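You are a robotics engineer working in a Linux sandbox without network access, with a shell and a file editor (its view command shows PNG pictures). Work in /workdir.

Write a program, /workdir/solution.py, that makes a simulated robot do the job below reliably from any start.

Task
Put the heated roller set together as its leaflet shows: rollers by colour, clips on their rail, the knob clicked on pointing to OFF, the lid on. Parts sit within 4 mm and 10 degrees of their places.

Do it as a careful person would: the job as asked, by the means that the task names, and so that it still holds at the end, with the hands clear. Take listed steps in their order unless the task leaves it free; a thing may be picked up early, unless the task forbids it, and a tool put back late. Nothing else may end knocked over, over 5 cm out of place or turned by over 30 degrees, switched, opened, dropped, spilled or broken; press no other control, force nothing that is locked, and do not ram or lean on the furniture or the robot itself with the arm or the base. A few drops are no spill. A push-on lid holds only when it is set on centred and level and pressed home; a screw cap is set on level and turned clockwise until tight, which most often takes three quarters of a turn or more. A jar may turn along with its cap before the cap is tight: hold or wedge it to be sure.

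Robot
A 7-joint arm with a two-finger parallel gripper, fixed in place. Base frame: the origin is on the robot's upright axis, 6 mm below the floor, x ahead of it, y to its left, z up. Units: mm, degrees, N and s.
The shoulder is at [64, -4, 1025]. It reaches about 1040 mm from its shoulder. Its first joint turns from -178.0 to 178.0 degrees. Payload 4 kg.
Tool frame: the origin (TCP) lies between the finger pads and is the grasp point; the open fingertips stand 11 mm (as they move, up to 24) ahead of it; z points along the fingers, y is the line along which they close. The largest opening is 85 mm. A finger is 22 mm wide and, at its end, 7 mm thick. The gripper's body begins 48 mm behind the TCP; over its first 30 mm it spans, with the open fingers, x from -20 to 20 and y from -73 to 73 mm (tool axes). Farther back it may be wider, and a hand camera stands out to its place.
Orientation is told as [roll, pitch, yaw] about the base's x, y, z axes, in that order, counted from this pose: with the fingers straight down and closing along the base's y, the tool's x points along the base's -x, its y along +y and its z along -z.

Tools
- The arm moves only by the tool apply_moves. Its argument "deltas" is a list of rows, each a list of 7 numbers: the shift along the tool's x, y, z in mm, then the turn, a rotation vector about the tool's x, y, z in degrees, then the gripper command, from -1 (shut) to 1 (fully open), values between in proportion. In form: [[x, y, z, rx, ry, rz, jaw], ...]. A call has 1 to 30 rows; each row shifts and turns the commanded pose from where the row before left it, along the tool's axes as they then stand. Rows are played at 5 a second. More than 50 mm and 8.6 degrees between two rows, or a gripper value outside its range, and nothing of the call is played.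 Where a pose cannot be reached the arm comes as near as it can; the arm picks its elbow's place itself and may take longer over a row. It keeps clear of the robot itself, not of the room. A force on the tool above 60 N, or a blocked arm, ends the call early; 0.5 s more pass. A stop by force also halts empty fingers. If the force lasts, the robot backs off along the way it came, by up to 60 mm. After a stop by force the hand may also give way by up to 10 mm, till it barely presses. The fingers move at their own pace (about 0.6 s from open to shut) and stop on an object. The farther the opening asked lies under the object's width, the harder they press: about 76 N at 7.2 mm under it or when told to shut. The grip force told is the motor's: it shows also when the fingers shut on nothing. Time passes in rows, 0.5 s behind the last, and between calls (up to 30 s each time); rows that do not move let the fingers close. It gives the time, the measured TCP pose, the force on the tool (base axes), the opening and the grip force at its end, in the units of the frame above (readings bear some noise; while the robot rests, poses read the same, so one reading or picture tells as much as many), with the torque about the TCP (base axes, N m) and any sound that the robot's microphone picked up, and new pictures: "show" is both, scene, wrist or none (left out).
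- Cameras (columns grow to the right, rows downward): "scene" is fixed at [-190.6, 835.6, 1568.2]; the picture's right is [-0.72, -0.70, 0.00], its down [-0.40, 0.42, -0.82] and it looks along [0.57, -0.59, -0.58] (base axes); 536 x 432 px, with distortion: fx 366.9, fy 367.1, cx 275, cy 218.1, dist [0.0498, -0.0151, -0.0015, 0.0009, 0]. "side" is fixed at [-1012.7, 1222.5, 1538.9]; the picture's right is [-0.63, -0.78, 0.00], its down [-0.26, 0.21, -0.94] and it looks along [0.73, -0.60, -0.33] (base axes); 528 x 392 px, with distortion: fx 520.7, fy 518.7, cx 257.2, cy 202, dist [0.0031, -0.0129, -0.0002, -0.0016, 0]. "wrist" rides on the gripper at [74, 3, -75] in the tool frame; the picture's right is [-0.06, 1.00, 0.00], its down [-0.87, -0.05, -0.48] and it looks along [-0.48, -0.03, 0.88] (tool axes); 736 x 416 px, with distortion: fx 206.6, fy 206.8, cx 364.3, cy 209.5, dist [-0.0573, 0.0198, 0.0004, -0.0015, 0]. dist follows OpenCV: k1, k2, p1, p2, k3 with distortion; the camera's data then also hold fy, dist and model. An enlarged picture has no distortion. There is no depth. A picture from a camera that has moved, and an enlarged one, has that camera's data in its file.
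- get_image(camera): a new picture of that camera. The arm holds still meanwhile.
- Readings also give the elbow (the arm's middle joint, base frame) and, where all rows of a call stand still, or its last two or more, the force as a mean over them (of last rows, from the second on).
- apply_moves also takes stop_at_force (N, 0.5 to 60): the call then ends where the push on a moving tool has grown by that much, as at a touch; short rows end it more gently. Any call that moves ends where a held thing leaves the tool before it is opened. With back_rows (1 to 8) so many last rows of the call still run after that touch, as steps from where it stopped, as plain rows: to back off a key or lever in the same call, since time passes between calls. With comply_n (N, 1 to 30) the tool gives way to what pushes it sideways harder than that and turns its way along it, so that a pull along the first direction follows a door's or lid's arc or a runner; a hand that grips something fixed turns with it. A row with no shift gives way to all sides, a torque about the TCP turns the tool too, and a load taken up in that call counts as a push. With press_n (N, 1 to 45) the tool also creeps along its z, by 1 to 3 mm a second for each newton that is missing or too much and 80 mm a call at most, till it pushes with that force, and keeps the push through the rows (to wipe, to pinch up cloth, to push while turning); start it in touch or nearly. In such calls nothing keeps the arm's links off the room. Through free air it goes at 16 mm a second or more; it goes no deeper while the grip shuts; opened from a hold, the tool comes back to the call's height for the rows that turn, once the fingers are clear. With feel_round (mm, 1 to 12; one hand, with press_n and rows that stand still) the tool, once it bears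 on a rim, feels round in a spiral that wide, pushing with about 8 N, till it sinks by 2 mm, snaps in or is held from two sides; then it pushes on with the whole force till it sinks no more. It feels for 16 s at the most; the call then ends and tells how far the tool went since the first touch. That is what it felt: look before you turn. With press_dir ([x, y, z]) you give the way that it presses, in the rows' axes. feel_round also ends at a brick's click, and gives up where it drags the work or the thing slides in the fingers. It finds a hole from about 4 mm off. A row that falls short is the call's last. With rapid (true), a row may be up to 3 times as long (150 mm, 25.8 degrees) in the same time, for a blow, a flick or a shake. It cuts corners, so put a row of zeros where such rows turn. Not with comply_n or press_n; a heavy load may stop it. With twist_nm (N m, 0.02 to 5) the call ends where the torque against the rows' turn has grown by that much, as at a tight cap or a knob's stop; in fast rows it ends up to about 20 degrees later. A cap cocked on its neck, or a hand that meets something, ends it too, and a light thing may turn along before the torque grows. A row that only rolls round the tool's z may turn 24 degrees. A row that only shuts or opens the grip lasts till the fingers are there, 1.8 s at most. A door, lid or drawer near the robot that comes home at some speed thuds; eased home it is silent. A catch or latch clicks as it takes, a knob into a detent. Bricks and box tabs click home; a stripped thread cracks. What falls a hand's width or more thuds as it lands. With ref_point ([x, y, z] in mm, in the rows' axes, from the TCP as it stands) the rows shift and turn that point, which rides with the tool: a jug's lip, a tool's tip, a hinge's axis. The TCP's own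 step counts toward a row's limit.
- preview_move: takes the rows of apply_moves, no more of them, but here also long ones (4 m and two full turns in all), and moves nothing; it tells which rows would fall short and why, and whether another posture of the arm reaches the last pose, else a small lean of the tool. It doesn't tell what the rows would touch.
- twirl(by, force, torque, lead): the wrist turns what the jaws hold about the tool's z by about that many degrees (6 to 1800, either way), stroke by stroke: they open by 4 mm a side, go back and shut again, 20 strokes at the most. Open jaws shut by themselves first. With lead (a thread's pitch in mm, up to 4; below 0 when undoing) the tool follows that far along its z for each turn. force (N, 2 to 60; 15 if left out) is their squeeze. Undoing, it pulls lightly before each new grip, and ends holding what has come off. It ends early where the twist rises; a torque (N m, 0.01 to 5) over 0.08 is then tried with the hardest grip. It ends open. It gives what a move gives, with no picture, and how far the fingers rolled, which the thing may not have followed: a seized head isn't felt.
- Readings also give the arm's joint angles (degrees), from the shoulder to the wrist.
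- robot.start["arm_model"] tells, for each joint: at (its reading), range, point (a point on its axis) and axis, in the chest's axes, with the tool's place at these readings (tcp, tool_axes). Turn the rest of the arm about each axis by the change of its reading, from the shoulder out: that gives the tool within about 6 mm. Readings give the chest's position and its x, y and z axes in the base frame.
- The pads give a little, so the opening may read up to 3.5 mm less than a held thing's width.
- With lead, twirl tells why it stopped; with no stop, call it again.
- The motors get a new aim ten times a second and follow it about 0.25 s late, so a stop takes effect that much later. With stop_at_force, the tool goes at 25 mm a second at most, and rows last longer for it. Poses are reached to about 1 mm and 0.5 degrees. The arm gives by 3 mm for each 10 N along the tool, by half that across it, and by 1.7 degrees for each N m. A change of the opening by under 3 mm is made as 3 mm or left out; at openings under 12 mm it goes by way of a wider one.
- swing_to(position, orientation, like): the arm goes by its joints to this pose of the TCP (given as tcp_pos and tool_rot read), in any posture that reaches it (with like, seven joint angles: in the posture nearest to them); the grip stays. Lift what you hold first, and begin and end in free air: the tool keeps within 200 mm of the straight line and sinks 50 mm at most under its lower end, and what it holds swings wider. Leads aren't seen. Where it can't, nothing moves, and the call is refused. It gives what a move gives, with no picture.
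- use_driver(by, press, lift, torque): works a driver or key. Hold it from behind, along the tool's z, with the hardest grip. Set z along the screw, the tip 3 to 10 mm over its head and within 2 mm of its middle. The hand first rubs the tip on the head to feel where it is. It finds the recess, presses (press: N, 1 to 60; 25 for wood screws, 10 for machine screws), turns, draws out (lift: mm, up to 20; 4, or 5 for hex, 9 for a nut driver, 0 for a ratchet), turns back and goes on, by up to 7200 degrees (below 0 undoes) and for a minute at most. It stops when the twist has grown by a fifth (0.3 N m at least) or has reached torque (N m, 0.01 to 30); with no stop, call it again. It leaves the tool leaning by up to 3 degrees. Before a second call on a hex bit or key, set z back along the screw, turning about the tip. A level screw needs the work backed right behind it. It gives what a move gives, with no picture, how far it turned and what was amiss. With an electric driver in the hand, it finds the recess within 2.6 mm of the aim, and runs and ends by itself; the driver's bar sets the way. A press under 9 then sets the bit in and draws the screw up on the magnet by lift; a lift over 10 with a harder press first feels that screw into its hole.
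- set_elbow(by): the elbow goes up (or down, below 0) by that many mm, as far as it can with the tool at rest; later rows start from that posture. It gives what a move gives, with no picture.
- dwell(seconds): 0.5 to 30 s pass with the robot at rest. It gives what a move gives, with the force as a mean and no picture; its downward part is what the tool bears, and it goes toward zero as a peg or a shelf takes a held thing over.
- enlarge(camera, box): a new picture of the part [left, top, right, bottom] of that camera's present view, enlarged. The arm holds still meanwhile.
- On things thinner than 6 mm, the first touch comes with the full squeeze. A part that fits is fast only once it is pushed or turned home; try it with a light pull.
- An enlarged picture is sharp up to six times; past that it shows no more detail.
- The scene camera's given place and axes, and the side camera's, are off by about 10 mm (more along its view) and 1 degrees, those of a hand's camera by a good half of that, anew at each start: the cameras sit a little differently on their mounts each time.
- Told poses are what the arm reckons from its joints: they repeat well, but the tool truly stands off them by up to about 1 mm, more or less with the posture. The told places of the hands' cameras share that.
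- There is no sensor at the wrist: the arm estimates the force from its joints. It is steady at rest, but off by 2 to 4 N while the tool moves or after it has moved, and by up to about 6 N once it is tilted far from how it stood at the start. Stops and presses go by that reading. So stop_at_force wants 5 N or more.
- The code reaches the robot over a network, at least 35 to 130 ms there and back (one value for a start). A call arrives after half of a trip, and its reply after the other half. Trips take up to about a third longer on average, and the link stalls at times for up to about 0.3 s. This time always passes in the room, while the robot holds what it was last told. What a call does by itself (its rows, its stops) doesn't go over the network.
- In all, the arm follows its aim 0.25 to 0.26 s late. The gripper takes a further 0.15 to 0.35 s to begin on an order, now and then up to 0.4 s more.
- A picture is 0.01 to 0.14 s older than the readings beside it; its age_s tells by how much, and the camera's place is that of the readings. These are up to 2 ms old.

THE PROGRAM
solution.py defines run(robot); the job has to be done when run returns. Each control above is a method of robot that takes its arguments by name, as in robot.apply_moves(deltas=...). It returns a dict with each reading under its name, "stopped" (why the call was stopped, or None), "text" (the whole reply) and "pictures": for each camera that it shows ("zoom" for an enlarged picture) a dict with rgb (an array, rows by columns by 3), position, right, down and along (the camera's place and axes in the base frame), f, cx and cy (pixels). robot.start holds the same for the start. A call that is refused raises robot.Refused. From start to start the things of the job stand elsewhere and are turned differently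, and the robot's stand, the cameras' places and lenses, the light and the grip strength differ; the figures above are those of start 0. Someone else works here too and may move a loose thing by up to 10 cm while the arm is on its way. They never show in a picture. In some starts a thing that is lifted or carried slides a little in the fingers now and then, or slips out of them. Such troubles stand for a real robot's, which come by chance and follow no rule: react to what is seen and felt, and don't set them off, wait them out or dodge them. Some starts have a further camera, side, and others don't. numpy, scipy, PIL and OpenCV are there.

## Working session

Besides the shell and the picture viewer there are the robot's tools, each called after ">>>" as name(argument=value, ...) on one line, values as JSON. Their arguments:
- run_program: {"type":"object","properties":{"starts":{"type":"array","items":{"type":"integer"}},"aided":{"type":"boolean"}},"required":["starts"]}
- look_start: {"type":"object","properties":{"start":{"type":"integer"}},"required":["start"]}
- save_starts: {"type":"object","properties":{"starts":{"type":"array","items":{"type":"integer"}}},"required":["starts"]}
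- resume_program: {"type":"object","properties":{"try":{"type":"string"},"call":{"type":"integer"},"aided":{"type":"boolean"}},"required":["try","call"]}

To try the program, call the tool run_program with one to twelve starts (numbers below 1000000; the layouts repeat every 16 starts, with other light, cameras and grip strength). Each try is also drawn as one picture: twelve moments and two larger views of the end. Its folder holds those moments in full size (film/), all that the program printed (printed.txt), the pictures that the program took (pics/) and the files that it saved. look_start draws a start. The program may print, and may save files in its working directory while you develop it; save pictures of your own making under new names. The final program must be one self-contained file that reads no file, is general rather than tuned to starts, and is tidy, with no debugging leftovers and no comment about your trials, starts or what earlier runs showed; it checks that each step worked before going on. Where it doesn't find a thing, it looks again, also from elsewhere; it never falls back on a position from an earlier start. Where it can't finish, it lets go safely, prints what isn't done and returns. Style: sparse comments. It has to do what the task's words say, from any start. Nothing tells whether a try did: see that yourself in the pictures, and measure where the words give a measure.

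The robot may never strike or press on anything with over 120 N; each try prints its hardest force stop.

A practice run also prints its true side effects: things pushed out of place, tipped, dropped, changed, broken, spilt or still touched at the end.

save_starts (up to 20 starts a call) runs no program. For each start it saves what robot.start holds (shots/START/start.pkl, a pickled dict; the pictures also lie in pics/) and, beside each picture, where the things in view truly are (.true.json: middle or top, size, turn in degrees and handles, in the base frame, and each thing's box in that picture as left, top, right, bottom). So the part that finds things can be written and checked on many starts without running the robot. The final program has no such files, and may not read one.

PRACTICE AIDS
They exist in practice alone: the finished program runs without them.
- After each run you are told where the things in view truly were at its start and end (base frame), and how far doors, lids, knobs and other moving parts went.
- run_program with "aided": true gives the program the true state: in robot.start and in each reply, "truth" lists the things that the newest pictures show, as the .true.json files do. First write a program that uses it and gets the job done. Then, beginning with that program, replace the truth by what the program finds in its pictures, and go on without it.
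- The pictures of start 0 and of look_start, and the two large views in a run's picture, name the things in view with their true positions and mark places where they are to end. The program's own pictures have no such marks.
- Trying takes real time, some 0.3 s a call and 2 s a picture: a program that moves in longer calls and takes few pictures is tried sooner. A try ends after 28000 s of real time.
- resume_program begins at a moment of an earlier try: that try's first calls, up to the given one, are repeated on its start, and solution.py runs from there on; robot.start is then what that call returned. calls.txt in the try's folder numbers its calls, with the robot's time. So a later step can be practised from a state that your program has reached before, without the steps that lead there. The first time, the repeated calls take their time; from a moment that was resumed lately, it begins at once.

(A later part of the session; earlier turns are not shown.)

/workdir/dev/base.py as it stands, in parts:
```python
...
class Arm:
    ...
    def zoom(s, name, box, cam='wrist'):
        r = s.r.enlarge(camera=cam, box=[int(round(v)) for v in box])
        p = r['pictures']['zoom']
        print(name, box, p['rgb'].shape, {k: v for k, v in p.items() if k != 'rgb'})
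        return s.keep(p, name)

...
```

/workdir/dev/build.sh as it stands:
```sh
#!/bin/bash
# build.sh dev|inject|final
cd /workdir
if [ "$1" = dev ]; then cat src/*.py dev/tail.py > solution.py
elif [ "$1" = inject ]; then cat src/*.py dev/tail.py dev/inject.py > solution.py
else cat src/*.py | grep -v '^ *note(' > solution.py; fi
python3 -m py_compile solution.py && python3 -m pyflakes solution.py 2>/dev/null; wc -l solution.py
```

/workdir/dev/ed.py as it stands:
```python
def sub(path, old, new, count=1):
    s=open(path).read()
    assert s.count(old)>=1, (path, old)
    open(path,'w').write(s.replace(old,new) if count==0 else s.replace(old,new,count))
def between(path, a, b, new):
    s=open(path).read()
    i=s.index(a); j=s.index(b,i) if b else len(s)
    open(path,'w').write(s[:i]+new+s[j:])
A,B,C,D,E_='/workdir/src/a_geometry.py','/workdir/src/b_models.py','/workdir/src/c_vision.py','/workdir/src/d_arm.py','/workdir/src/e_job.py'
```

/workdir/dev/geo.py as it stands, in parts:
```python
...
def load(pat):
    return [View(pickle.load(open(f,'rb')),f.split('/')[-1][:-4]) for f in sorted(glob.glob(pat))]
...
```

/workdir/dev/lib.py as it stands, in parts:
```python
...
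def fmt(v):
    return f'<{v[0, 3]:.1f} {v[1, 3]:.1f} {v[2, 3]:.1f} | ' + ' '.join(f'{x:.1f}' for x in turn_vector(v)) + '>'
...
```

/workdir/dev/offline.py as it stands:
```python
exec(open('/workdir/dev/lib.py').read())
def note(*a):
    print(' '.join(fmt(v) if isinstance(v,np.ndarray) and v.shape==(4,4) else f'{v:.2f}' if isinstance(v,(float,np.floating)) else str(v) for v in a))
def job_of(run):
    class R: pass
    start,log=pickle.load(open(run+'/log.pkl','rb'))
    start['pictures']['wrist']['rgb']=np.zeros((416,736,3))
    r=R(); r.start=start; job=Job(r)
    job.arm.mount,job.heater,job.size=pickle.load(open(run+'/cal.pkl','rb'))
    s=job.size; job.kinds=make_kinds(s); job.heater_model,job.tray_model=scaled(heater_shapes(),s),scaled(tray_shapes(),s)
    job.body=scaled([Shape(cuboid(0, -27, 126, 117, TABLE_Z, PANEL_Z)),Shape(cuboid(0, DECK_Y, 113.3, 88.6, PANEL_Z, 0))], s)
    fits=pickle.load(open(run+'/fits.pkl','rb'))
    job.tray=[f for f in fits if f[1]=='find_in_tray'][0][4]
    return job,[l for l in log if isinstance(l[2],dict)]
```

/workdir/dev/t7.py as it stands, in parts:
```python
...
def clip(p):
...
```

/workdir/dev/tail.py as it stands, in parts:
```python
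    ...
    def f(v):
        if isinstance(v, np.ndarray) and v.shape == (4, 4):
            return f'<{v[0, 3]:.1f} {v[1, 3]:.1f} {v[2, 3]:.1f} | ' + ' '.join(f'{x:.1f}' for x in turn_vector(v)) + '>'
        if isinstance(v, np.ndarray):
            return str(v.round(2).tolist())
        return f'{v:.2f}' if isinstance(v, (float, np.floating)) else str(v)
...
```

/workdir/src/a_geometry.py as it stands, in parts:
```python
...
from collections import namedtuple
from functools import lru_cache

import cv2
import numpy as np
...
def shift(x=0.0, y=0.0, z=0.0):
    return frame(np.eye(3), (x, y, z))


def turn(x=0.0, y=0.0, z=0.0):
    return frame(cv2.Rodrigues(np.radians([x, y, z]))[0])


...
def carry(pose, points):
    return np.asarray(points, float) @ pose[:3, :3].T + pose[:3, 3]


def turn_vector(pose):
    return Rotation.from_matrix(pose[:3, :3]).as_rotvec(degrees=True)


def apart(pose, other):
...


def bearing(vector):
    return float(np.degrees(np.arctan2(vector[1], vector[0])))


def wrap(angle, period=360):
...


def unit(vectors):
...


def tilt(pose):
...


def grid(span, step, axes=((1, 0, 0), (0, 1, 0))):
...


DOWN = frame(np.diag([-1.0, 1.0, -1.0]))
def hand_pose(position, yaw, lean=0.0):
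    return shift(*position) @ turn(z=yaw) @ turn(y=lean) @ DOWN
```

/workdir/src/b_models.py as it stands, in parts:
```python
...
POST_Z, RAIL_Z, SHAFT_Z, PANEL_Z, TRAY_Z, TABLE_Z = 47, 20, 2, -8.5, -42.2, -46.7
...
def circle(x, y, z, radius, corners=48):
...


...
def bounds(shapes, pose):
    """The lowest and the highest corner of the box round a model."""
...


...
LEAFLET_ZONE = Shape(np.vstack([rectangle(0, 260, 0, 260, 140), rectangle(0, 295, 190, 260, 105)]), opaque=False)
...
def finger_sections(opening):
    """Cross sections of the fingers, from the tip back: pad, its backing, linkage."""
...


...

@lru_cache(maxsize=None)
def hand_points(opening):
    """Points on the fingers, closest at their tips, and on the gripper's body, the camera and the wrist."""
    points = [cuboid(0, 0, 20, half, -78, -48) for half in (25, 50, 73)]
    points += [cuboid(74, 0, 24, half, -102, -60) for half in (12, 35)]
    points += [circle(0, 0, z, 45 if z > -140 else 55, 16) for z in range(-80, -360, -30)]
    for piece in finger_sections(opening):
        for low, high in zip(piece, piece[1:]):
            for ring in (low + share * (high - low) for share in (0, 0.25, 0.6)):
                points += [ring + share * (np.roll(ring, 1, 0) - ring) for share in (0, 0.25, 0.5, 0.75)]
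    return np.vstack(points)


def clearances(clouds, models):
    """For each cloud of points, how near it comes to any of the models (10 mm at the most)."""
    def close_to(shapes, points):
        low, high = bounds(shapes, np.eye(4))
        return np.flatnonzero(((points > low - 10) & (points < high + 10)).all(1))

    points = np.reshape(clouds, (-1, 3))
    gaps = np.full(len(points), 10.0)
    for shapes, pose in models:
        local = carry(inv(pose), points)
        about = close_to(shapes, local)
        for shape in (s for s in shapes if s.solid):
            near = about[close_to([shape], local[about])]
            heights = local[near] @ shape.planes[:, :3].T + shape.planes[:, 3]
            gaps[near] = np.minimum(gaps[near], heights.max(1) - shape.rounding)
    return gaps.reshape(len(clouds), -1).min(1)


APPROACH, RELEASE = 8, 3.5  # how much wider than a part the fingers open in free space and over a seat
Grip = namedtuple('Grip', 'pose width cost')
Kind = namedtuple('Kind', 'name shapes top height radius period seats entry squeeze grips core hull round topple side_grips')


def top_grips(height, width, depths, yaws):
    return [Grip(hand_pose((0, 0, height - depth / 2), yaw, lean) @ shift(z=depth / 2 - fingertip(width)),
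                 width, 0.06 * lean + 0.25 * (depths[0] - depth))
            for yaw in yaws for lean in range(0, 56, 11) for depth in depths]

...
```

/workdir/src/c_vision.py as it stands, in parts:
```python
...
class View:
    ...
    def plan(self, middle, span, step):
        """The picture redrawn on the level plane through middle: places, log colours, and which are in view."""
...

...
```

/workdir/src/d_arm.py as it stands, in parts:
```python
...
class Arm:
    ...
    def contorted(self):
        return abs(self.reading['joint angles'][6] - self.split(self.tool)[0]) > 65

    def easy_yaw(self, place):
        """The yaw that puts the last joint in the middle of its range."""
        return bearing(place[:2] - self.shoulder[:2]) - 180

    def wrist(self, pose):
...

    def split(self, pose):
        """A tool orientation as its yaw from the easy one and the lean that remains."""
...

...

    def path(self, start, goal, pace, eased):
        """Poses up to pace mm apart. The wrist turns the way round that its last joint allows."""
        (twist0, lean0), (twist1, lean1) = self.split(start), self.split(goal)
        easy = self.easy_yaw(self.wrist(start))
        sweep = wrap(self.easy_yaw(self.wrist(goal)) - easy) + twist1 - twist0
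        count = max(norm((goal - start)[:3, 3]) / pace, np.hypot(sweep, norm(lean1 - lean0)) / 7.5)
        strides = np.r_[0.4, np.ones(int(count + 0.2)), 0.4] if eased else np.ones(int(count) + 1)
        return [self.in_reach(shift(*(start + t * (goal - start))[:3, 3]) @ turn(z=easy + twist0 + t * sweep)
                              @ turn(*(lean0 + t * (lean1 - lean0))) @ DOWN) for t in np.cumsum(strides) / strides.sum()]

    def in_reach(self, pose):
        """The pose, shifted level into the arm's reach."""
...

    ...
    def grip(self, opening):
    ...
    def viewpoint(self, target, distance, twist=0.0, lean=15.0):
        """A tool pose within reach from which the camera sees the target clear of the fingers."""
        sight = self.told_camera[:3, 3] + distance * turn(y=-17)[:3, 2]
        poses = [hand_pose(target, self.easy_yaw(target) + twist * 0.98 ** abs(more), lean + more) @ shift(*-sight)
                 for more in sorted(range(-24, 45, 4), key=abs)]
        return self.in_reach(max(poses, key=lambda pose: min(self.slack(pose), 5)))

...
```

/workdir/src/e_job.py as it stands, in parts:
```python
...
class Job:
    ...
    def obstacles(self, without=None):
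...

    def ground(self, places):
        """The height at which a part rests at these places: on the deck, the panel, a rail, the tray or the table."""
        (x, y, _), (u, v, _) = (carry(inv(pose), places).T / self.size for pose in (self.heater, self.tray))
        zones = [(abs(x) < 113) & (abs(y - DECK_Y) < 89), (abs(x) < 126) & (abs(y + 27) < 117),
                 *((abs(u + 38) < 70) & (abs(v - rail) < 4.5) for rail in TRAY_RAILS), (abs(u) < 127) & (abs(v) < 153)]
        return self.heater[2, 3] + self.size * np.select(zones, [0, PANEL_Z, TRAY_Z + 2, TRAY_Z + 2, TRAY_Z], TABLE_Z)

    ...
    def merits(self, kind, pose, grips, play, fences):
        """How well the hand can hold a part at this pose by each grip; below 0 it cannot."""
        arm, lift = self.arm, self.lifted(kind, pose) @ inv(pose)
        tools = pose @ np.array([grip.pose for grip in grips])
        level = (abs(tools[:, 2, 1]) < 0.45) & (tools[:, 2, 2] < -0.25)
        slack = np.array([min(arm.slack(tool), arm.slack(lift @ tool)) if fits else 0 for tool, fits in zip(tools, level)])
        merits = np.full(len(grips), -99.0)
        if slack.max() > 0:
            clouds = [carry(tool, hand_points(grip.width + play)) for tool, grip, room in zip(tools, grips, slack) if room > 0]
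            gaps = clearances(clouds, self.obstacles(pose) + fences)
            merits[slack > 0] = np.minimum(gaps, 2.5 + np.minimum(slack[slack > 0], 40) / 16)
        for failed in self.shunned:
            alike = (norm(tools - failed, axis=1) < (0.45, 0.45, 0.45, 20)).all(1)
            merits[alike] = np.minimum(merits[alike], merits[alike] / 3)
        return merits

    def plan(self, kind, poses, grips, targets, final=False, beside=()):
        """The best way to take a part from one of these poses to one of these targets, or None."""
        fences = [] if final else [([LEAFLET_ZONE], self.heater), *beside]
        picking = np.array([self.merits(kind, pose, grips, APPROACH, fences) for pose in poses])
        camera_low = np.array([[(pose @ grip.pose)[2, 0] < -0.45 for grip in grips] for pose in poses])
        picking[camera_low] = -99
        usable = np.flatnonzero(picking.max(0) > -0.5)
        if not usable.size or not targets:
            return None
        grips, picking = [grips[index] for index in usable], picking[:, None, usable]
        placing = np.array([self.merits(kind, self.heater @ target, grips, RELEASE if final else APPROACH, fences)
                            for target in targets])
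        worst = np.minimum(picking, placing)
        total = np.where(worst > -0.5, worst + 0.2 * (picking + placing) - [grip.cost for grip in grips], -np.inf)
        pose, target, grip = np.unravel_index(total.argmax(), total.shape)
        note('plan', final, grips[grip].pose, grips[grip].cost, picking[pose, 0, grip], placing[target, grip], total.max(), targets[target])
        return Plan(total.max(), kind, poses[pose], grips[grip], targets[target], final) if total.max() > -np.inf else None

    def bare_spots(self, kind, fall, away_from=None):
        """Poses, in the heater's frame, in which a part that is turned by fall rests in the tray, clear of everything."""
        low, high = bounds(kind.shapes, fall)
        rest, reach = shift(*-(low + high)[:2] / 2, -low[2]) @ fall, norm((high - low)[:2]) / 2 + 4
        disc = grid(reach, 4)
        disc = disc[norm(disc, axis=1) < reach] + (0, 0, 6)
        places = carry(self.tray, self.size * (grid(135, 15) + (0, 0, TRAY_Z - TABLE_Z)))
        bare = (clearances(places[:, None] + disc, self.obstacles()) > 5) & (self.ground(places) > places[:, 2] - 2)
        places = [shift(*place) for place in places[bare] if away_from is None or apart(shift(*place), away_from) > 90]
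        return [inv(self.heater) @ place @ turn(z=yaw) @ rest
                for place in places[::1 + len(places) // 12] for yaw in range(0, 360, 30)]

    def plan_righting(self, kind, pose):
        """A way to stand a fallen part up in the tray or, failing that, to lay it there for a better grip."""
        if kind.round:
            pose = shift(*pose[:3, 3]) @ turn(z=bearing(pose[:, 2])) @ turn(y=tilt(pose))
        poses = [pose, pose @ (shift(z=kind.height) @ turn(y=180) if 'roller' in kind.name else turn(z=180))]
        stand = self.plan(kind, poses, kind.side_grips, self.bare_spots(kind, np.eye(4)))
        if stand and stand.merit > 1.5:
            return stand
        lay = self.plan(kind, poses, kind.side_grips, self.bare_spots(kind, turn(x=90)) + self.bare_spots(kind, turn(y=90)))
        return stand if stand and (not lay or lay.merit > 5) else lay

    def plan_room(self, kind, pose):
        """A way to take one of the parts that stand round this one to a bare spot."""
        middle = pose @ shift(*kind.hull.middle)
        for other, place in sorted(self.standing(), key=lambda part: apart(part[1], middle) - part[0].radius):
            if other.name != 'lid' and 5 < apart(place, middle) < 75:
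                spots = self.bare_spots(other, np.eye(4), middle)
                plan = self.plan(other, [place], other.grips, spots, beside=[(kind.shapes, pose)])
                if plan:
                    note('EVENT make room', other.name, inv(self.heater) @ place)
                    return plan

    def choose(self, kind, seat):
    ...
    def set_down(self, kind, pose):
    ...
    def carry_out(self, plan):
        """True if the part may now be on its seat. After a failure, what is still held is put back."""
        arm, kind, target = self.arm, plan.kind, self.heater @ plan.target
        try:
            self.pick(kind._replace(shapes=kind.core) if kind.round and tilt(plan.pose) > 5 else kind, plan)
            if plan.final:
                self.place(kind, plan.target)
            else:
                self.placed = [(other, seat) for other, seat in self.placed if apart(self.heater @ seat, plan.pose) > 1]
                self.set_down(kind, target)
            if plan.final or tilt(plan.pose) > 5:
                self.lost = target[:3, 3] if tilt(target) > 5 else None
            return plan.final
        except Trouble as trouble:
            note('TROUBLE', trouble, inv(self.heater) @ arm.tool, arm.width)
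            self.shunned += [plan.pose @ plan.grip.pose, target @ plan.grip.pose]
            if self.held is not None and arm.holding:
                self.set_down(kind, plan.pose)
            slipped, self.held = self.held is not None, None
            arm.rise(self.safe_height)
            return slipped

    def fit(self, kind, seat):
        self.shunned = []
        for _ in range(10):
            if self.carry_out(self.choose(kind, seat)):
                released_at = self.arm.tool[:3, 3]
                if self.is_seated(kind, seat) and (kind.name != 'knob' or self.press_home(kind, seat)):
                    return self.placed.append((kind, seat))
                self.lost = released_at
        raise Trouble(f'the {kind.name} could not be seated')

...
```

```bash
cd /workdir && cat > /tmp/t.py <<'E'
exec(open('/workdir/dev/offline.py').read())
run='/workdir/runs/015_start18'
job,log=job_of(run)
S=pickle.load(open(run+'/states.pkl','rb'))
s=[s for s in S if s['call']==142][0]
job.heater,job.tray,job.loose=s['heater'],s['tray'],s['loose']
job.placed=[([k for k in job.kinds if k.name==n][0],p) for n,p in s['placed']]
for c in (142,144,145,163,181,199,217,235):
    name,kw,r=log[c]
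    job.arm.reading=r
    t=job.arm.tool
    cl=carry(t,hand_points(40.0))
    print(c,name,len(kw.get('deltas',[])),fmt(inv(job.heater)@t),r['wrist_force'],r['torque'],r['joint angles'],[(i,round(float(g),1)) for i,o in enumerate(job.obstacles()) if (g:=clearances([cl],[o])[0])<9.9])
    if r['stopped']: print('   ',r['stopped'][:400])
E
python3 /tmp/t.py
```

```text
142 apply_moves 20 <146.0 25.3 29.1 | 161.8 -4.4 75.1> [-0.2, -2.3, 1.4] [0.48, -0.06, 0.1] [85.7, 74.2, 36.4, 72.5, 5.2, 68.9, -126.2] [(1, 8.6), (8, 2.5)]
144 apply_moves 9 <146.3 26.5 12.2 | 162.6 -5.0 74.1> [0.6, -1.8, 1.3] [0.28, -0.02, -0.13] [85.3, 75.6, 36.0, 72.1, 4.5, 67.4, -127.0] [(1, 4.3), (8, 2.6)]
    stopped in row 7: the force on the tool changed by as much as was asked; the commanded pose now lies on the row's line, as far along as the tool got
145 apply_moves 5 <145.9 25.6 97.5 | 161.7 -5.6 74.9> [-1.6, -0.2, -0.4] [0.11, -0.24, -0.03] [86.4, 67.2, 38.3, 74.0, 6.9, 73.3, -123.5] []
163 apply_moves 9 <145.9 25.5 11.0 | 162.6 -5.7 73.2> [1.4, -2.4, -0.3] [0.25, -0.1, -0.19] [91.7, 81.1, 52.3, 72.5, -13.6, 68.5, -114.5] [(1, 4.2), (8, 1.6)]
    stopped in row 7: the force on the tool changed by as much as was asked; the commanded pose now lies on the row's line, as far along as the tool got
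181 apply_moves 9 <146.7 26.3 12.6 | 162.3 -5.5 74.5> [0.9, -0.1, 0.0] [0.1, -0.08, -0.26] [94.6, 85.3, 61.1, 72.2, -22.4, 71.1, -108.3] [(1, 3.9), (8, 2.3)]
    stopped in row 6: the force on the tool changed by as much as was asked; the commanded pose now lies on the row's line, as far along as the tool got
199 apply_moves 9 <146.0 26.0 13.1 | 162.2 -5.2 74.3> [0.0, -2.7, -0.8] [0.34, -0.21, -0.06] [92.2, 81.8, 53.6, 72.0, -14.4, 69.4, -113.7] [(1, 4.6), (8, 2.1)]
    stopped in row 6: the force on the tool changed by as much as was asked; the commanded pose now lies on the row's line, as far along as the tool got
217 apply_moves 9 <146.1 26.3 13.0 | 162.0 -5.8 74.3> [-0.2, -2.6, 0.6] [0.32, -0.11, -0.02] [81.0, 73.7, 27.2, 71.0, 13.1, 69.5, -133.3] [(1, 4.4), (8, 2.3)]
    stopped in row 6: the force on the tool changed by as much as was asked; the commanded pose now lies on the row's line, as far along as the tool got
235 apply_moves 9 <145.3 25.6 15.2 | 161.8 -5.3 75.3> [-0.6, -1.3, 0.8] [0.26, -0.13, -0.14] [88.7, 78.2, 43.8, 71.5, -3.3, 68.9, -121.6] [(1, 5.5), (8, 0.7)]
    stopped in row 6: the force on the tool changed by as much as was asked; the commanded pose now lies on the row's line, as far along as the tool got
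```

```bash
cd /workdir && cp -r src dev/src_015 && cat > /tmp/e.py <<'E'
exec(open('/workdir/dev/ed.py').read())
between(B,'@lru_cache(maxsize=None)\ndef hand_points','APPROACH, RELEASE =','''@lru_cache(maxsize=None)
def finger_points(opening):
    rings = [low + share * (high - low) for piece in finger_sections(opening)
             for low, high in zip(piece, piece[1:]) for share in (0, 0.25, 0.6)]
    return np.vstack([ring + share * (np.roll(ring, 1, 0) - ring) for ring in rings for share in (0, 0.25, 0.5, 0.75)])


# The middles of balls that fill the gripper's body, the camera and the wrist.
BALL = 8
HAND_BALLS = np.vstack([*product((-12, 0, 12), np.linspace(-65, 65, 10), (-56, -70)),
                        *product((58, 74, 90), np.linspace(-27, 27, 4), (-68, -94)),
                        *(circle(0, 0, z, 37, 14) for z in range(-86, -140, -16)),
                        *(circle(0, 0, z, 47, 14) for z in range(-150, -360, -30))])


def clearances(clouds, models, limit=6.0):
    """For each cloud of points, how near it comes to any of the models, up to a limit."""
    def close_to(shapes, points):
        low, high = bounds(shapes, np.eye(4))
        return np.flatnonzero(((points > low - limit) & (points < high + limit)).all(1))

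    points = np.reshape(clouds, (-1, 3))
    gaps = np.full(len(points), limit)
    for shapes, pose in models:
        local = carry(inv(pose), points)
        about = close_to(shapes, local)
        for shape in (s for s in shapes if s.solid and about.size):
            near = about[close_to([shape], local[about])]
            heights = local[near] @ shape.planes[:, :3].T + shape.planes[:, 3]
            gaps[near] = np.minimum(gaps[near], heights.max(1) - shape.rounding)
    return gaps.reshape(len(clouds), -1).min(1)


def hand_clearances(tools, openings, models):
    fingers = [carry(tool, finger_points(opening)) for tool, opening in zip(tools, openings)]
    balls = [carry(tool, HAND_BALLS) for tool in tools]
    return np.minimum(clearances(fingers, models), clearances(balls, models, BALL + 6.0) - BALL)


''')
sub(A,'from functools import lru_cache\n','from functools import lru_cache\nfrom itertools import product\n')
sub(E_,'''            clouds = [carry(tool, hand_points(grip.width + play)) for tool, grip, room in zip(tools, grips, slack) if room > 0]
            gaps = clearances(clouds, self.obstacles(pose) + fences)
''','''            openings = np.array([grip.width + play for grip in grips])
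            gaps = hand_clearances(tools[slack > 0], openings[slack > 0], self.obstacles(pose) + fences)
''')
sub(E_,'np.minimum(merits[alike], merits[alike] / 3)','np.minimum(merits[alike], 1.6) - 0.75')
sub(E_,'''        lay = self.plan(kind, poses, kind.side_grips, self.bare_spots(kind, turn(x=90)) + self.bare_spots(kind, turn(y=90)))
        return stand if stand and (not lay or lay.merit > 5) else lay
''','''        by_the_top = [grip for grip in kind.side_grips if grip.pose[2, 2] < -0.45 and grip.cost < 1.3]
        spots = [spot for fall in (turn(x=90), turn(y=90)) for spot in self.bare_spots(kind, fall)
                 if self.merits(kind, self.heater @ spot, by_the_top, APPROACH, [([LEAFLET_ZONE], self.heater)]).max() > 3]
        return self.plan(kind, poses, kind.side_grips, spots) or stand
''')
sub(E_,'''            self.shunned += [plan.pose @ plan.grip.pose, target @ plan.grip.pose]
            if self.held is not None and arm.holding:
                self.set_down(kind, plan.pose)
''','''            if self.held is None:
                self.shunned.append(plan.pose @ plan.grip.pose)
            elif arm.holding:
                self.shunned.append(target @ plan.grip.pose)
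                self.set_down(kind, plan.pose)
''')
sub(E_,'''        for _ in range(10):
            if self.carry_out(self.choose(kind, seat)):''','''        for _ in range(12):
            if len(self.shunned) < 6 and self.carry_out(self.choose(kind, seat)):''')
E
python3 /tmp/e.py; grep -n "APPROACH, RELEASE =" src/b_models.py; cat dev/ed.py | head -20; dev/build.sh dev
cat > /tmp/t.py <<'E'
exec(open('/workdir/dev/offline.py').read())
import time
run='/workdir/runs/015_start18'
job,log=job_of(run)
S=pickle.load(open(run+'/states.pkl','rb'))
for call,c0 in ((65,63),(142,139)):
    s=[s for s in S if s['call']==call][0]
    job.heater,job.tray,job.loose=s['heater'],s['tray'],s['loose']
    job.placed=[([k for k in job.kinds if k.name==n][0],p) for n,p in s['placed']]
    kind=job.kinds[0]
    fits=pickle.load(open(run+'/fits.pkl','rb'))
    pose=[f for f in fits if f[0]>call and f[1]=='pinpoint'][0][4]
    t=time.time(); p=job.plan_righting(kind,pose); print('t',time.time()-t)
    t=time.time(); p=job.plan_righting(kind,job.heater@p.target); print('t',time.time()-t)
E
python3 /tmp/t.py
```

```text
190:APPROACH, RELEASE = 8, 3.5  # how much wider than a part the fingers open in free space and over a seat
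def sub(path, old, new, count=1):
    s=open(path).read()
    assert s.count(old)>=1, (path, old)
    open(path,'w').write(s.replace(old,new) if count==0 else s.replace(old,new,count))
def between(path, a, b, new):
    s=open(path).read()
    i=s.index(a); j=s.index(b,i) if b else len(s)
    open(path,'w').write(s[:i]+new+s[j:])
A,B,C,D,E_='/workdir/src/a_geometry.py','/workdir/src/b_models.py','/workdir/src/c_vision.py','/workdir/src/d_arm.py','/workdir/src/e_job.py'
1475 solution.py
plan False <16.2 0.0 41.7 | -0.0 -90.0 -0.0> 2.10 -99.00 -99.00 -inf <192.1 10.5 -37.3 | 0.0 0.0 55.9>
t 5.933432340621948Traceback (most recent call last):
  File "/tmp/t.py", line 14, in <module>
    t=time.time(); p=job.plan_righting(kind,job.heater@p.target); print('t',time.time()-t)
                                                       ^^^^^^^^
AttributeError: 'NoneType' object has no attribute 'target'
```

```bash
cd /workdir; ls runs | tr '\n' ' ' | cut -c1-900
```

```text
002_start0 003_start0 005_start0 006_start1 006_start12 006_start13 006_start15 006_start2 006_start4 006_start6 006_start8 007_start0 008_start1 008_start2 008_start3 008_start4 008_start5 008_start6 010_start7 011_start8 012_start10 012_start11 012_start12 012_start13 012_start14 012_start15 012_start17 012_start18 012_start19 012_start9 013_start17 014_start18 015_start18 
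```

```bash
cd /workdir && ls runs/002_start0/pics runs/003_start0/pics | tr '\n' ' '; ls *.png dev/*.png 2>/dev/null | head; python3 - <<'E'
import cv2,glob,numpy as np
f=sorted(glob.glob('/workdir/runs/002_start0/pics/*zoom.png'))[:9]
ims=[cv2.resize(cv2.imread(x),(368,208)) for x in f]
for i,x in zip(ims,f): cv2.putText(i,x.split('/')[-1],(4,14),0,0.5,(0,255,255),1)
while len(ims)%3: ims.append(ims[0]*0)
cv2.imwrite('/tmp/m.png',np.vstack([np.hstack(ims[i:i+3]) for i in range(0,len(ims),3)]))
E
```

```text
runs/002_start0/pics: 000_scene.json 000_scene.png 000_side.json 000_side.png 000_wrist.json 000_wrist.png 001_zoom.json 001_zoom.png 003_wrist.json 003_wrist.png 004_zoom.json 004_zoom.png 005_zoom.json 005_zoom.png 006_zoom.json 006_zoom.png 007_zoom.json 007_zoom.png 008_zoom.json 008_zoom.png 009_zoom.json 009_zoom.png 010_zoom.json 010_zoom.png 011_zoom.json 011_zoom.png 012_zoom.json 012_zoom.png 013_zoom.json 013_zoom.png 016_wrist.json 016_wrist.png 017_zoom.json 017_zoom.png 019_wrist.json 019_wrist.png 020_wrist.json 020_wrist.png 021_zoom.json 021_zoom.png 023_wrist.json 023_wrist.png 024_wrist.json 024_wrist.png 025_zoom.json 025_zoom.png  runs/003_start0/pics: 000_scene.json 000_scene.png 000_side.json 000_side.png 000_wrist.json 000_wrist.png 004_wrist.json 004_wrist.png 005_zoom.json 005_zoom.png 006_zoom.json 006_zoom.png 008_wrist.json 008_wrist.png 009_zoom.json 009_zoom.png 010_zoom.json 010_zoom.png 011_zoom.json 011_zoom.png 012_zoom.json 012_zoom.png 016_wrist.json 016_wrist.png 017_zoom.json 017_zoom.png 018_zoom.json 018_zoom.png 019_zoom.json 019_zoom.png 020_zoom.json 020_zoom.png 022_wrist.json 022_wrist.png 023_zoom.json 023_zoom.png 024_zoom.json 024_zoom.png 027_wrist.json 027_wrist.png 028_zoom.json 028_zoom.png 029_zoom.json 029_zoom.png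 030_zoom.json 030_zoom.png 031_zoom.json 031_zoom.png 032_zoom.json 032_zoom.png 033_zoom.json 033_zoom.png 035_zoom.json 035_zoom.png 036_zoom.json 036_zoom.png 039_zoom.json 039_zoom.png 040_zoom.json 040_zoom.png 042_zoom.json 042_zoom.png 043_zoom.json 043_zoom.png 047_wrist.json 047_wrist.png 048_wrist.json 048_wrist.png 049_zoom.json 049_zoom.png 050_zoom.json 050_zoom.png 053_wrist.json 053_wrist.png 054_zoom.json 054_zoom.png 
```

View /tmp/m.png

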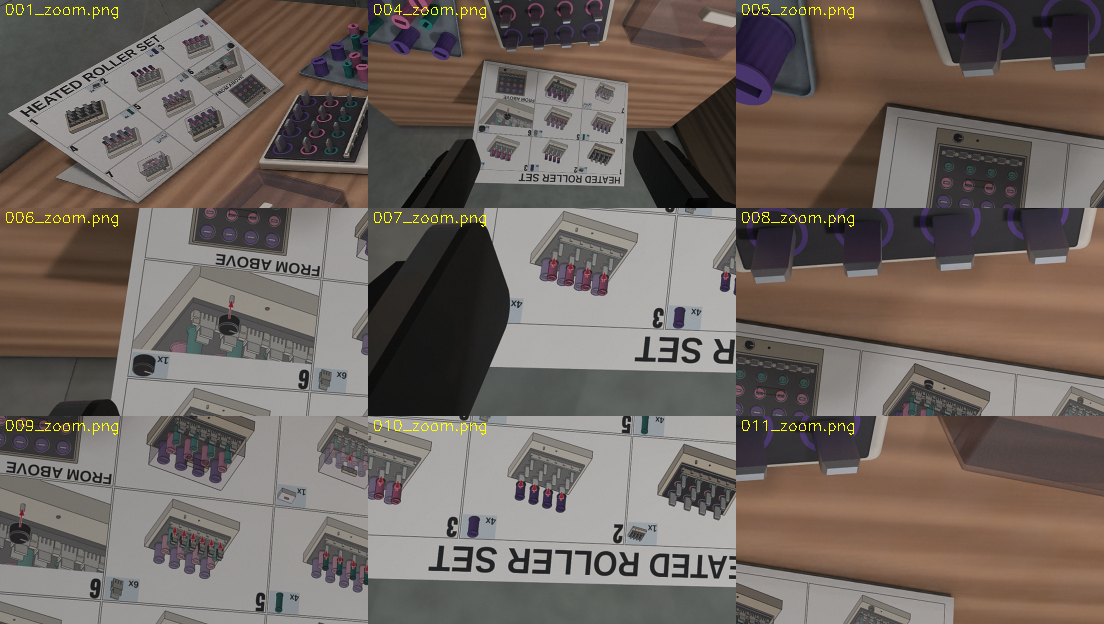

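```bash
cd /workdir && cat > /tmp/e.py <<'E'
exec(open('/workdir/dev/ed.py').read())
between(E_,'    def bare_spots(','    def plan_room(','''    def bare_spots(self, kind, fall, away_from=None):
        """Some poses, in the heater's frame, in which a part turned by fall rests in the tray, clear of everything."""
        low, high = bounds(kind.shapes, fall)
        rest = shift(*-(low + high)[:2] / 2, -low[2]) @ fall
        footprint = grid(0.5, 0.125) * (high - low) + (0, 0, 6)
        places = carry(self.tray, self.size * (grid(135, 15) + (0, 0, TRAY_Z - TABLE_Z)))
        spots = [shift(*place) @ turn(z=yaw) for place in places[self.ground(places) > places[:, 2] - 2]
                 for yaw in range(0, 360, 30) if away_from is None or apart(shift(*place), away_from) > 90]
        bare = np.flatnonzero(clearances([carry(spot, footprint) for spot in spots], self.obstacles(), 8.0) > 7)
        return [inv(self.heater) @ spots[index] @ rest for index in np.random.default_rng(0).permutation(bare)[:150]]

    def plan_righting(self, kind, pose):
        """A way to stand a fallen part up in the tray or, failing that, to lay it where its top is easier to get at."""
        if kind.round:
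            pose = shift(*pose[:3, 3]) @ turn(z=bearing(pose[:, 2])) @ turn(y=tilt(pose))
        poses = [pose, pose @ (shift(z=kind.height) @ turn(y=180) if 'roller' in kind.name else turn(z=180))]
        stand = self.plan(kind, poses, kind.side_grips, self.bare_spots(kind, np.eye(4)))
        if stand and stand.merit > 1.5:
            return stand
        by_the_top = [grip for grip in kind.side_grips if grip.pose[2, 2] < -0.45 and grip.cost < 1.3]
        spots = self.bare_spots(kind, turn(x=90)) + self.bare_spots(kind, turn(y=90))
        ease = [self.merits(kind, self.heater @ spot, by_the_top, APPROACH, self.fences()).max() for spot in spots]
        for least in (3, 1.5) if stand else (3, 1.5, 0):
            lay = self.plan(kind, poses, kind.side_grips, [spot for spot, merit in zip(spots, ease) if merit > least])
            if lay:
                return lay
        return stand

''')
sub(E_,"fences = [] if final else [([LEAFLET_ZONE], self.heater), *beside]","fences = [] if final else [*self.fences(), *beside]")
sub(E_,"    def ground(self, places):","""    def fences(self):
        return [([LEAFLET_ZONE], self.heater)]

    def ground(self, places):""")
sub(E_,"""        slack = np.array([min(arm.slack(tool), arm.slack(lift @ tool)) if fits else 0 for tool, fits in zip(tools, level)])
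""","""        slack = level * np.minimum(arm.slack(tools), arm.slack(lift @ tools))
""")
between(D,'    def easy_yaw(','    def path(','''    def easy_yaw(self, places):
        """The yaw that puts the last joint in the middle of its range."""
        return bearing((places - self.shoulder).T) - 180

    def wrist(self, poses):
        return poses[..., :3, 3] - self.hand * poses[..., :3, 2]

    def twist(self, poses):
        """A tool's yaw, counted from the easy one."""
        return wrap(hand_yaw(poses) - self.easy_yaw(self.wrist(poses)))

    def slack(self, poses):
        """How far each pose keeps within the arm's reach (mm) and the wrist's ranges (degrees): the least of these."""
        spans, (upper, lower) = self.wrist(poses) - self.shoulder, self.links
        reach, (x, y), (u, v, w) = norm(spans, axis=1), unit(spans[:, :2]).T, poses[:, :3, 2].T
        bend = np.arccos(np.clip((lower ** 2 + reach ** 2 - upper ** 2) / (2 * lower * reach), -1, 1))
        slope = np.arcsin(spans[:, 2] / reach) - bend
        flexion = np.degrees(np.arccos(np.clip((x * u + y * v) * np.cos(slope) + w * np.sin(slope), -1, 1)))
        return np.min([upper + lower - 12 - reach, reach - 262, 108 - flexion, 20 + flexion,
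                       135 - abs(self.twist(poses)), 200 * (0.87 - abs(x * v - y * u))], 0)

''')
sub(D,"self.split(self.tool)[0]","self.twist(self.tool)")
sub(D,"        (twist0, lean0), (twist1, lean1) = self.split(start), self.split(goal)\n","        twist0, twist1 = self.twist(start), self.twist(goal)\n        lean0, lean1 = (turn_vector(turn(z=-hand_yaw(pose)) @ pose @ DOWN) for pose in (start, goal))\n")
sub(D,"return self.in_reach(max(poses, key=lambda pose: min(self.slack(pose), 5)))","return self.in_reach(poses[np.minimum(self.slack(np.array(poses)), 5).argmax()])")
sub(A,"    return float(np.degrees(np.arctan2(vector[1], vector[0])))","    return np.degrees(np.arctan2(vector[1], vector[0]))")
sub(A,"""@ turn(y=lean) @ DOWN
""","""@ turn(y=lean) @ DOWN


def hand_yaw(poses):
    axes = poses @ DOWN
    return bearing((axes[..., 0, 0] + axes[..., 1, 1], axes[..., 1, 0] - axes[..., 0, 1]))
""")
E
python3 /tmp/e.py; grep -n "split\|easy_yaw" src/*.py | grep -v hsplit; dev/build.sh dev; python3 /tmp/t.py
```

```text
src/d_arm.py:35:    def easy_yaw(self, places):
src/d_arm.py:44:        return wrap(hand_yaw(poses) - self.easy_yaw(self.wrist(poses)))
src/d_arm.py:60:        easy = self.easy_yaw(self.wrist(start))
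src/d_arm.py:61:        sweep = wrap(self.easy_yaw(self.wrist(goal)) - easy) + twist1 - twist0
src/d_arm.py:123:        yaw = self.easy_yaw(toward)
src/d_arm.py:151:        poses = [hand_pose(target, self.easy_yaw(target) + twist * 0.98 ** abs(more), lean + more) @ shift(*-sight)
src/e_job.py:423:        goal = hand_pose(top, arm.easy_yaw(top))
1483 solution.py
t 6.094961166381836Traceback (most recent call last):
  File "/tmp/t.py", line 14, in <module>
    t=time.time(); p=job.plan_righting(kind,job.heater@p.target); print('t',time.time()-t)
                                                       ^^^^^^^^
AttributeError: 'NoneType' object has no attribute 'target'
```

```bash
cd /workdir && sed -i 's/(high - low) + (0, 0, 6)/(high - low) + (0, 0, 7)/' src/e_job.py && dev/build.sh dev; python3 /tmp/t.py
```

```text
1483 solution.py
plan False <16.2 0.0 41.7 | -0.0 -90.0 -0.0> 2.10 -99.00 -99.00 -inf <205.4 37.0 -37.3 | -0.0 -0.0 -154.1>
plan False <-16.2 0.0 29.2 | 0.0 90.0 0.0> 2.10 5.00 4.95 4.84 <207.0 45.7 -21.5 | 93.5 49.6 -93.5>
t 10.17831039428711
plan False <-14.0 0.0 55.8 | 0.0 120.0 0.0> 1.50 5.00 3.62 3.85 <298.2 50.1 -37.3 | 0.0 0.0 175.9>
t 5.238810777664185
plan False <-16.2 0.0 57.1 | 0.0 120.0 0.0> 2.25 1.60 3.06 0.29 <298.2 50.1 -37.3 | 0.0 0.0 175.9>
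t 10.499948024749756
plan False <-8.7 0.0 62.6 | 179.3 -0.0 15.7> 0.70 4.91 5.00 6.19 <165.7 63.6 -37.3 | 0.0 0.0 145.9>
t 10.321916818618774
```

>>> run_program(starts=[27])

```text
start 27: the program ran to its end; ended at 791 s after 429 calls; force stops 0; side effects: none; picture: runs/016_start27/film.png
truly, at the start (base frame, mm): roller heater middle [169.0, 555.0, 729.0], turned -50.0 degrees; large hair roller middle [414.0, 425.0, 717.0], turned 134.0 degrees; large hair roller middle [407.0, 242.0, 717.0], turned -135.0 degrees; large hair roller middle [409.0, 338.0, 717.0], turned -39.0 degrees; large hair roller middle [383.0, 464.0, 717.0], turned -79.0 degrees; medium hair roller middle [276.0, 387.0, 717.0], turned -15.0 degrees; medium hair roller middle [509.0, 344.0, 717.0], turned 131.0 degrees; medium hair roller middle [368.0, 369.0, 717.0], turned -66.0 degrees; medium hair roller middle [383.0, 288.0, 717.0], turned 54.0 degrees; small hair roller middle [481.0, 377.0, 717.0], turned 174.0 degrees; small hair roller middle [332.0, 327.0, 717.0], turned -105.0 degrees; small hair roller middle [347.0, 405.0, 717.0], turned -109.0 degrees; small hair roller middle [450.0, 296.0, 717.0], turned 112.0 degrees; roller clip middle [217.0, 296.0, 708.0], turned -45.0 degrees; roller clip middle [250.0, 268.0, 708.0], turned 135.0 degrees; roller clip middle [306.0, 249.0, 708.0], turned 143.0 degrees
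truly, at the end (base frame, mm): roller heater middle [169.0, 555.0, 729.0], turned -50.0 degrees; large hair roller middle [241.0, 582.0, 756.0], turned -52.0 degrees; large hair roller middle [275.0, 542.0, 756.0], turned 130.0 degrees; large hair roller middle [207.0, 621.0, 756.0], turned 130.0 degrees; large hair roller middle [175.0, 661.0, 756.0], turned -52.0 degrees; medium hair roller middle [237.0, 512.0, 756.0], turned -51.0 degrees; medium hair roller middle [171.0, 591.0, 756.0], turned 129.0 degrees; medium hair roller middle [205.0, 551.0, 756.0], turned -52.0 degrees; medium hair roller middle [139.0, 631.0, 756.0], turned -51.0 degrees; small hair roller middle [206.0, 485.0, 756.0], turned -52.0 degrees; small hair roller middle [173.0, 525.0, 756.0], turned 129.0 degrees; small hair roller middle [107.0, 604.0, 756.0], turned 129.0 degrees; small hair roller middle [140.0, 565.0, 756.0], turned -51.0 degrees; roller clip middle [160.0, 489.0, 749.0], turned -50.0 degrees; roller clip middle [181.0, 463.0, 749.0], turned 129.0 degrees; roller clip middle [140.0, 513.0, 749.0], turned 130.0 degrees
The set is put together.
```

```bash
cd /workdir && python3 dev/digest.py 016; grep -E "CHECK|plan True|pressed|snap" runs/016_start27/notes.txt | cut -c1-130 | tail -22
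```

```text
== 016_start27 checks 24 [429] real 893 cpu 89 | The set is put together.
   ref x -0.5..0.3 y 0.3+-0.3 sup>=0.38; still>=0.23 gain<=0.68 travel<=2.0; entry err max 0.9
   [44] in hand <-0.9 0.0 0.1 | -0.0 -0.9 -0.1> 0.64 0.70 1.09 183 foot <1.6 0.0 -0.1 | 0.0 -0.9 0.1>
   [47] inserted False gap 38.18 <-0.4 0.2 38.2 | -0.1 -0.3 0.0> [-0.2, 1.0, 1.6]
   [52] inserted False gap 37.49 <-1.3 0.3 37.5 | 0.2 0.0 0.0> [-1.0, 1.0, 0.8]
   [54] in hand <0.8 -0.2 -0.5 | -0.0 -4.7 -0.1> 0.50 0.76 2.05 183 foot <2.9 -0.2 0.7 | 0.0 -4.7 0.1>
   [57] inserted False gap 25.18 <-2.1 -0.7 25.2 | -0.2 0.6 -0.3> [-0.7, -0.3, -0.5]
   [59] in hand <-0.2 0.0 -1.0 | 0.0 -2.7 -0.3> 0.45 0.84 1.84 183 foot <2.4 0.0 1.0 | 0.0 -2.7 0.3>
   [76] in hand <-0.2 0.1 2.9 | -0.1 0.0 0.5> 0.23 0.91 1.94 180 foot <0.2 0.3 -2.9 | 0.1 0.0 -0.5>
   [186]   ! apply_moves [481.0, 376.1, 776.2] [0.9, 0.7, -1.1] 15.60 ['stopped in row 4: the held thing left the tool; the commanded pose is now the measured one']
   [186] TROUBLE stopped in row 4: the held thing left the tool; the commanded pose is now the measured one <336.5 101.5 47.4 | -128.5 -125.8 -0.2> 15.60
   [188] CHECK teal roller <1.1 -0.4 -0.0 | 0.0 0.0 0.2> 0.09
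   [190] CHECK teal roller <-0.6 0.9 -0.0 | -0.0 -0.0 1.6> 0.36
   [192] CHECK teal roller <-1.0 -0.1 -0.0 | 0.0 -0.0 -4.8> 0.21
   [206] EVENT stray teal roller [370.0, 101.0, -28.0] 81 0.63
   [208] TROUBLE the teal roller was no longer where it had been seen <392.0 100.9 26.1 | -176.9 0.1 33.1> 29.60
   [223] EVENT stray teal roller [371.0, 101.0, -29.0] 88 0.93
   [233] EVENT set down <0.3 0.4 0.1 | 0.2 -0.1 0.1> [-0.1, -0.4, -2.6] [-17.8, 64.1, -28.8, 107.0, -26.0, 41.7, -37.8]
   [296] in hand <-1.5 0.2 4.2 | -0.0 0.3 0.1> 0.38 0.87 1.27 143 foot <-0.2 1.3 -4.2 | -0.3 0.0 -0.1>
   [299] inserted False gap 13.83 <-0.7 -0.8 13.8 | -0.0 0.0 -0.0> [1.5, -0.4, 0.1]
   [301] in hand <0.9 0.0 -1.1 | -0.0 -5.3 0.0> 0.39 0.85 1.71 143 foot <-0.1 2.3 1.4 | 5.3 0.0 -0.0>
   [318] in hand <-0.0 0.7 2.4 | -0.0 -0.1 0.2> 0.34 0.86 1.45 131 foot <-0.7 0.1 -2.4 | 0.1 0.0 -0.2>
   [405] EVENT unfold False [73.1, 37.5, -20.9, 124.9, -89.7, -24.4, 60.8]
[268] CHECK teal roller <0.0 0.3 -0.1 | -0.0 0.0 -0.7> 0.86
[272] plan True <0.0 0.0 63.2 | 68.9 -166.3 -0.0> 0.00 5.00 5.00 7.00 <77.7 -40.7 0.0 | 0.0 0.0 180.0>
[286] CHECK teal roller <0.8 -0.4 -0.2 | -0.0 0.0 -1.3> 0.83
[288] plan True <0.0 0.0 49.4 | 127.3 -127.3 -0.0> 0.00 5.00 5.00 7.00 <-78.6 -74.0 1.8 | 0.0 0.0 180.0>
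[307] CHECK clip <0.3 0.2 0.1 | -0.0 -0.0 0.0> 0.60
[309] plan True <0.0 0.0 52.4 | 127.3 -127.3 -0.0> 0.75 5.00 1.12 1.59 <-47.2 -74.0 1.8 | 0.0 0.0 0.0>
[324] CHECK clip <-0.9 0.7 -0.1 | 0.3 -0.0 0.1> 0.85
[326] plan True <0.0 0.0 52.4 | 127.3 -127.3 -0.0> 0.75 5.00 1.12 1.59 <-15.7 -74.0 1.8 | 0.0 0.0 180.0>
[340] CHECK clip <0.1 0.2 -0.0 | -0.3 -0.1 -0.1> 0.63
[342] plan True <0.0 0.0 52.4 | 127.3 -127.3 -0.0> 0.75 4.76 1.12 1.54 <15.7 -74.0 1.8 | 0.0 0.0 180.0>
[356] CHECK clip <-0.6 0.5 -0.1 | -0.2 0.0 -0.5> 0.52
[358] plan True <0.0 0.0 52.4 | 127.3 -127.3 -0.0> 0.75 4.62 1.12 1.51 <47.2 -74.0 1.8 | 0.0 0.0 180.0>
[372] CHECK clip <0.5 -0.1 -0.1 | -0.2 -0.0 -0.1> 0.60
[374] plan True <0.0 0.0 52.4 | 127.3 -127.3 -0.0> 0.75 4.57 1.12 1.50 <78.6 -74.0 1.8 | 0.0 0.0 180.0>
[388] CHECK clip <-0.2 0.4 -0.0 | -0.0 -0.1 -0.4> 0.51
[390] plan True <-1.8 6.8 27.1 | 130.7 -100.3 25.4> 1.32 1.63 1.73 0.98 <64.4 -115.6 -7.4 | 0.0 0.0 180.0>
[404] CHECK knob <-0.2 0.6 0.1 | 0.0 0.0 -3.8> 0.74
[409]   ! apply_moves [140.7, 447.5, 760.2] [1.9, -0.6, 14.7] 0.00 ['heard: snap']
[409] pressed 0.17 [1.9, -0.6, 14.7] snap
[412] CHECK knob <0.2 -0.8 0.6 | -0.0 -0.0 -1.3> 0.76
[414] plan True <-3.2 0.0 100.0 | 179.2 -0.0 17.3> 0.66 5.00 5.00 6.34 <0.0 -8.6 -7.9 | 0.0 0.0 180.0>
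[428] CHECK lid <-0.6 0.9 -0.1 | 0.2 0.1 -0.0> 0.69
```

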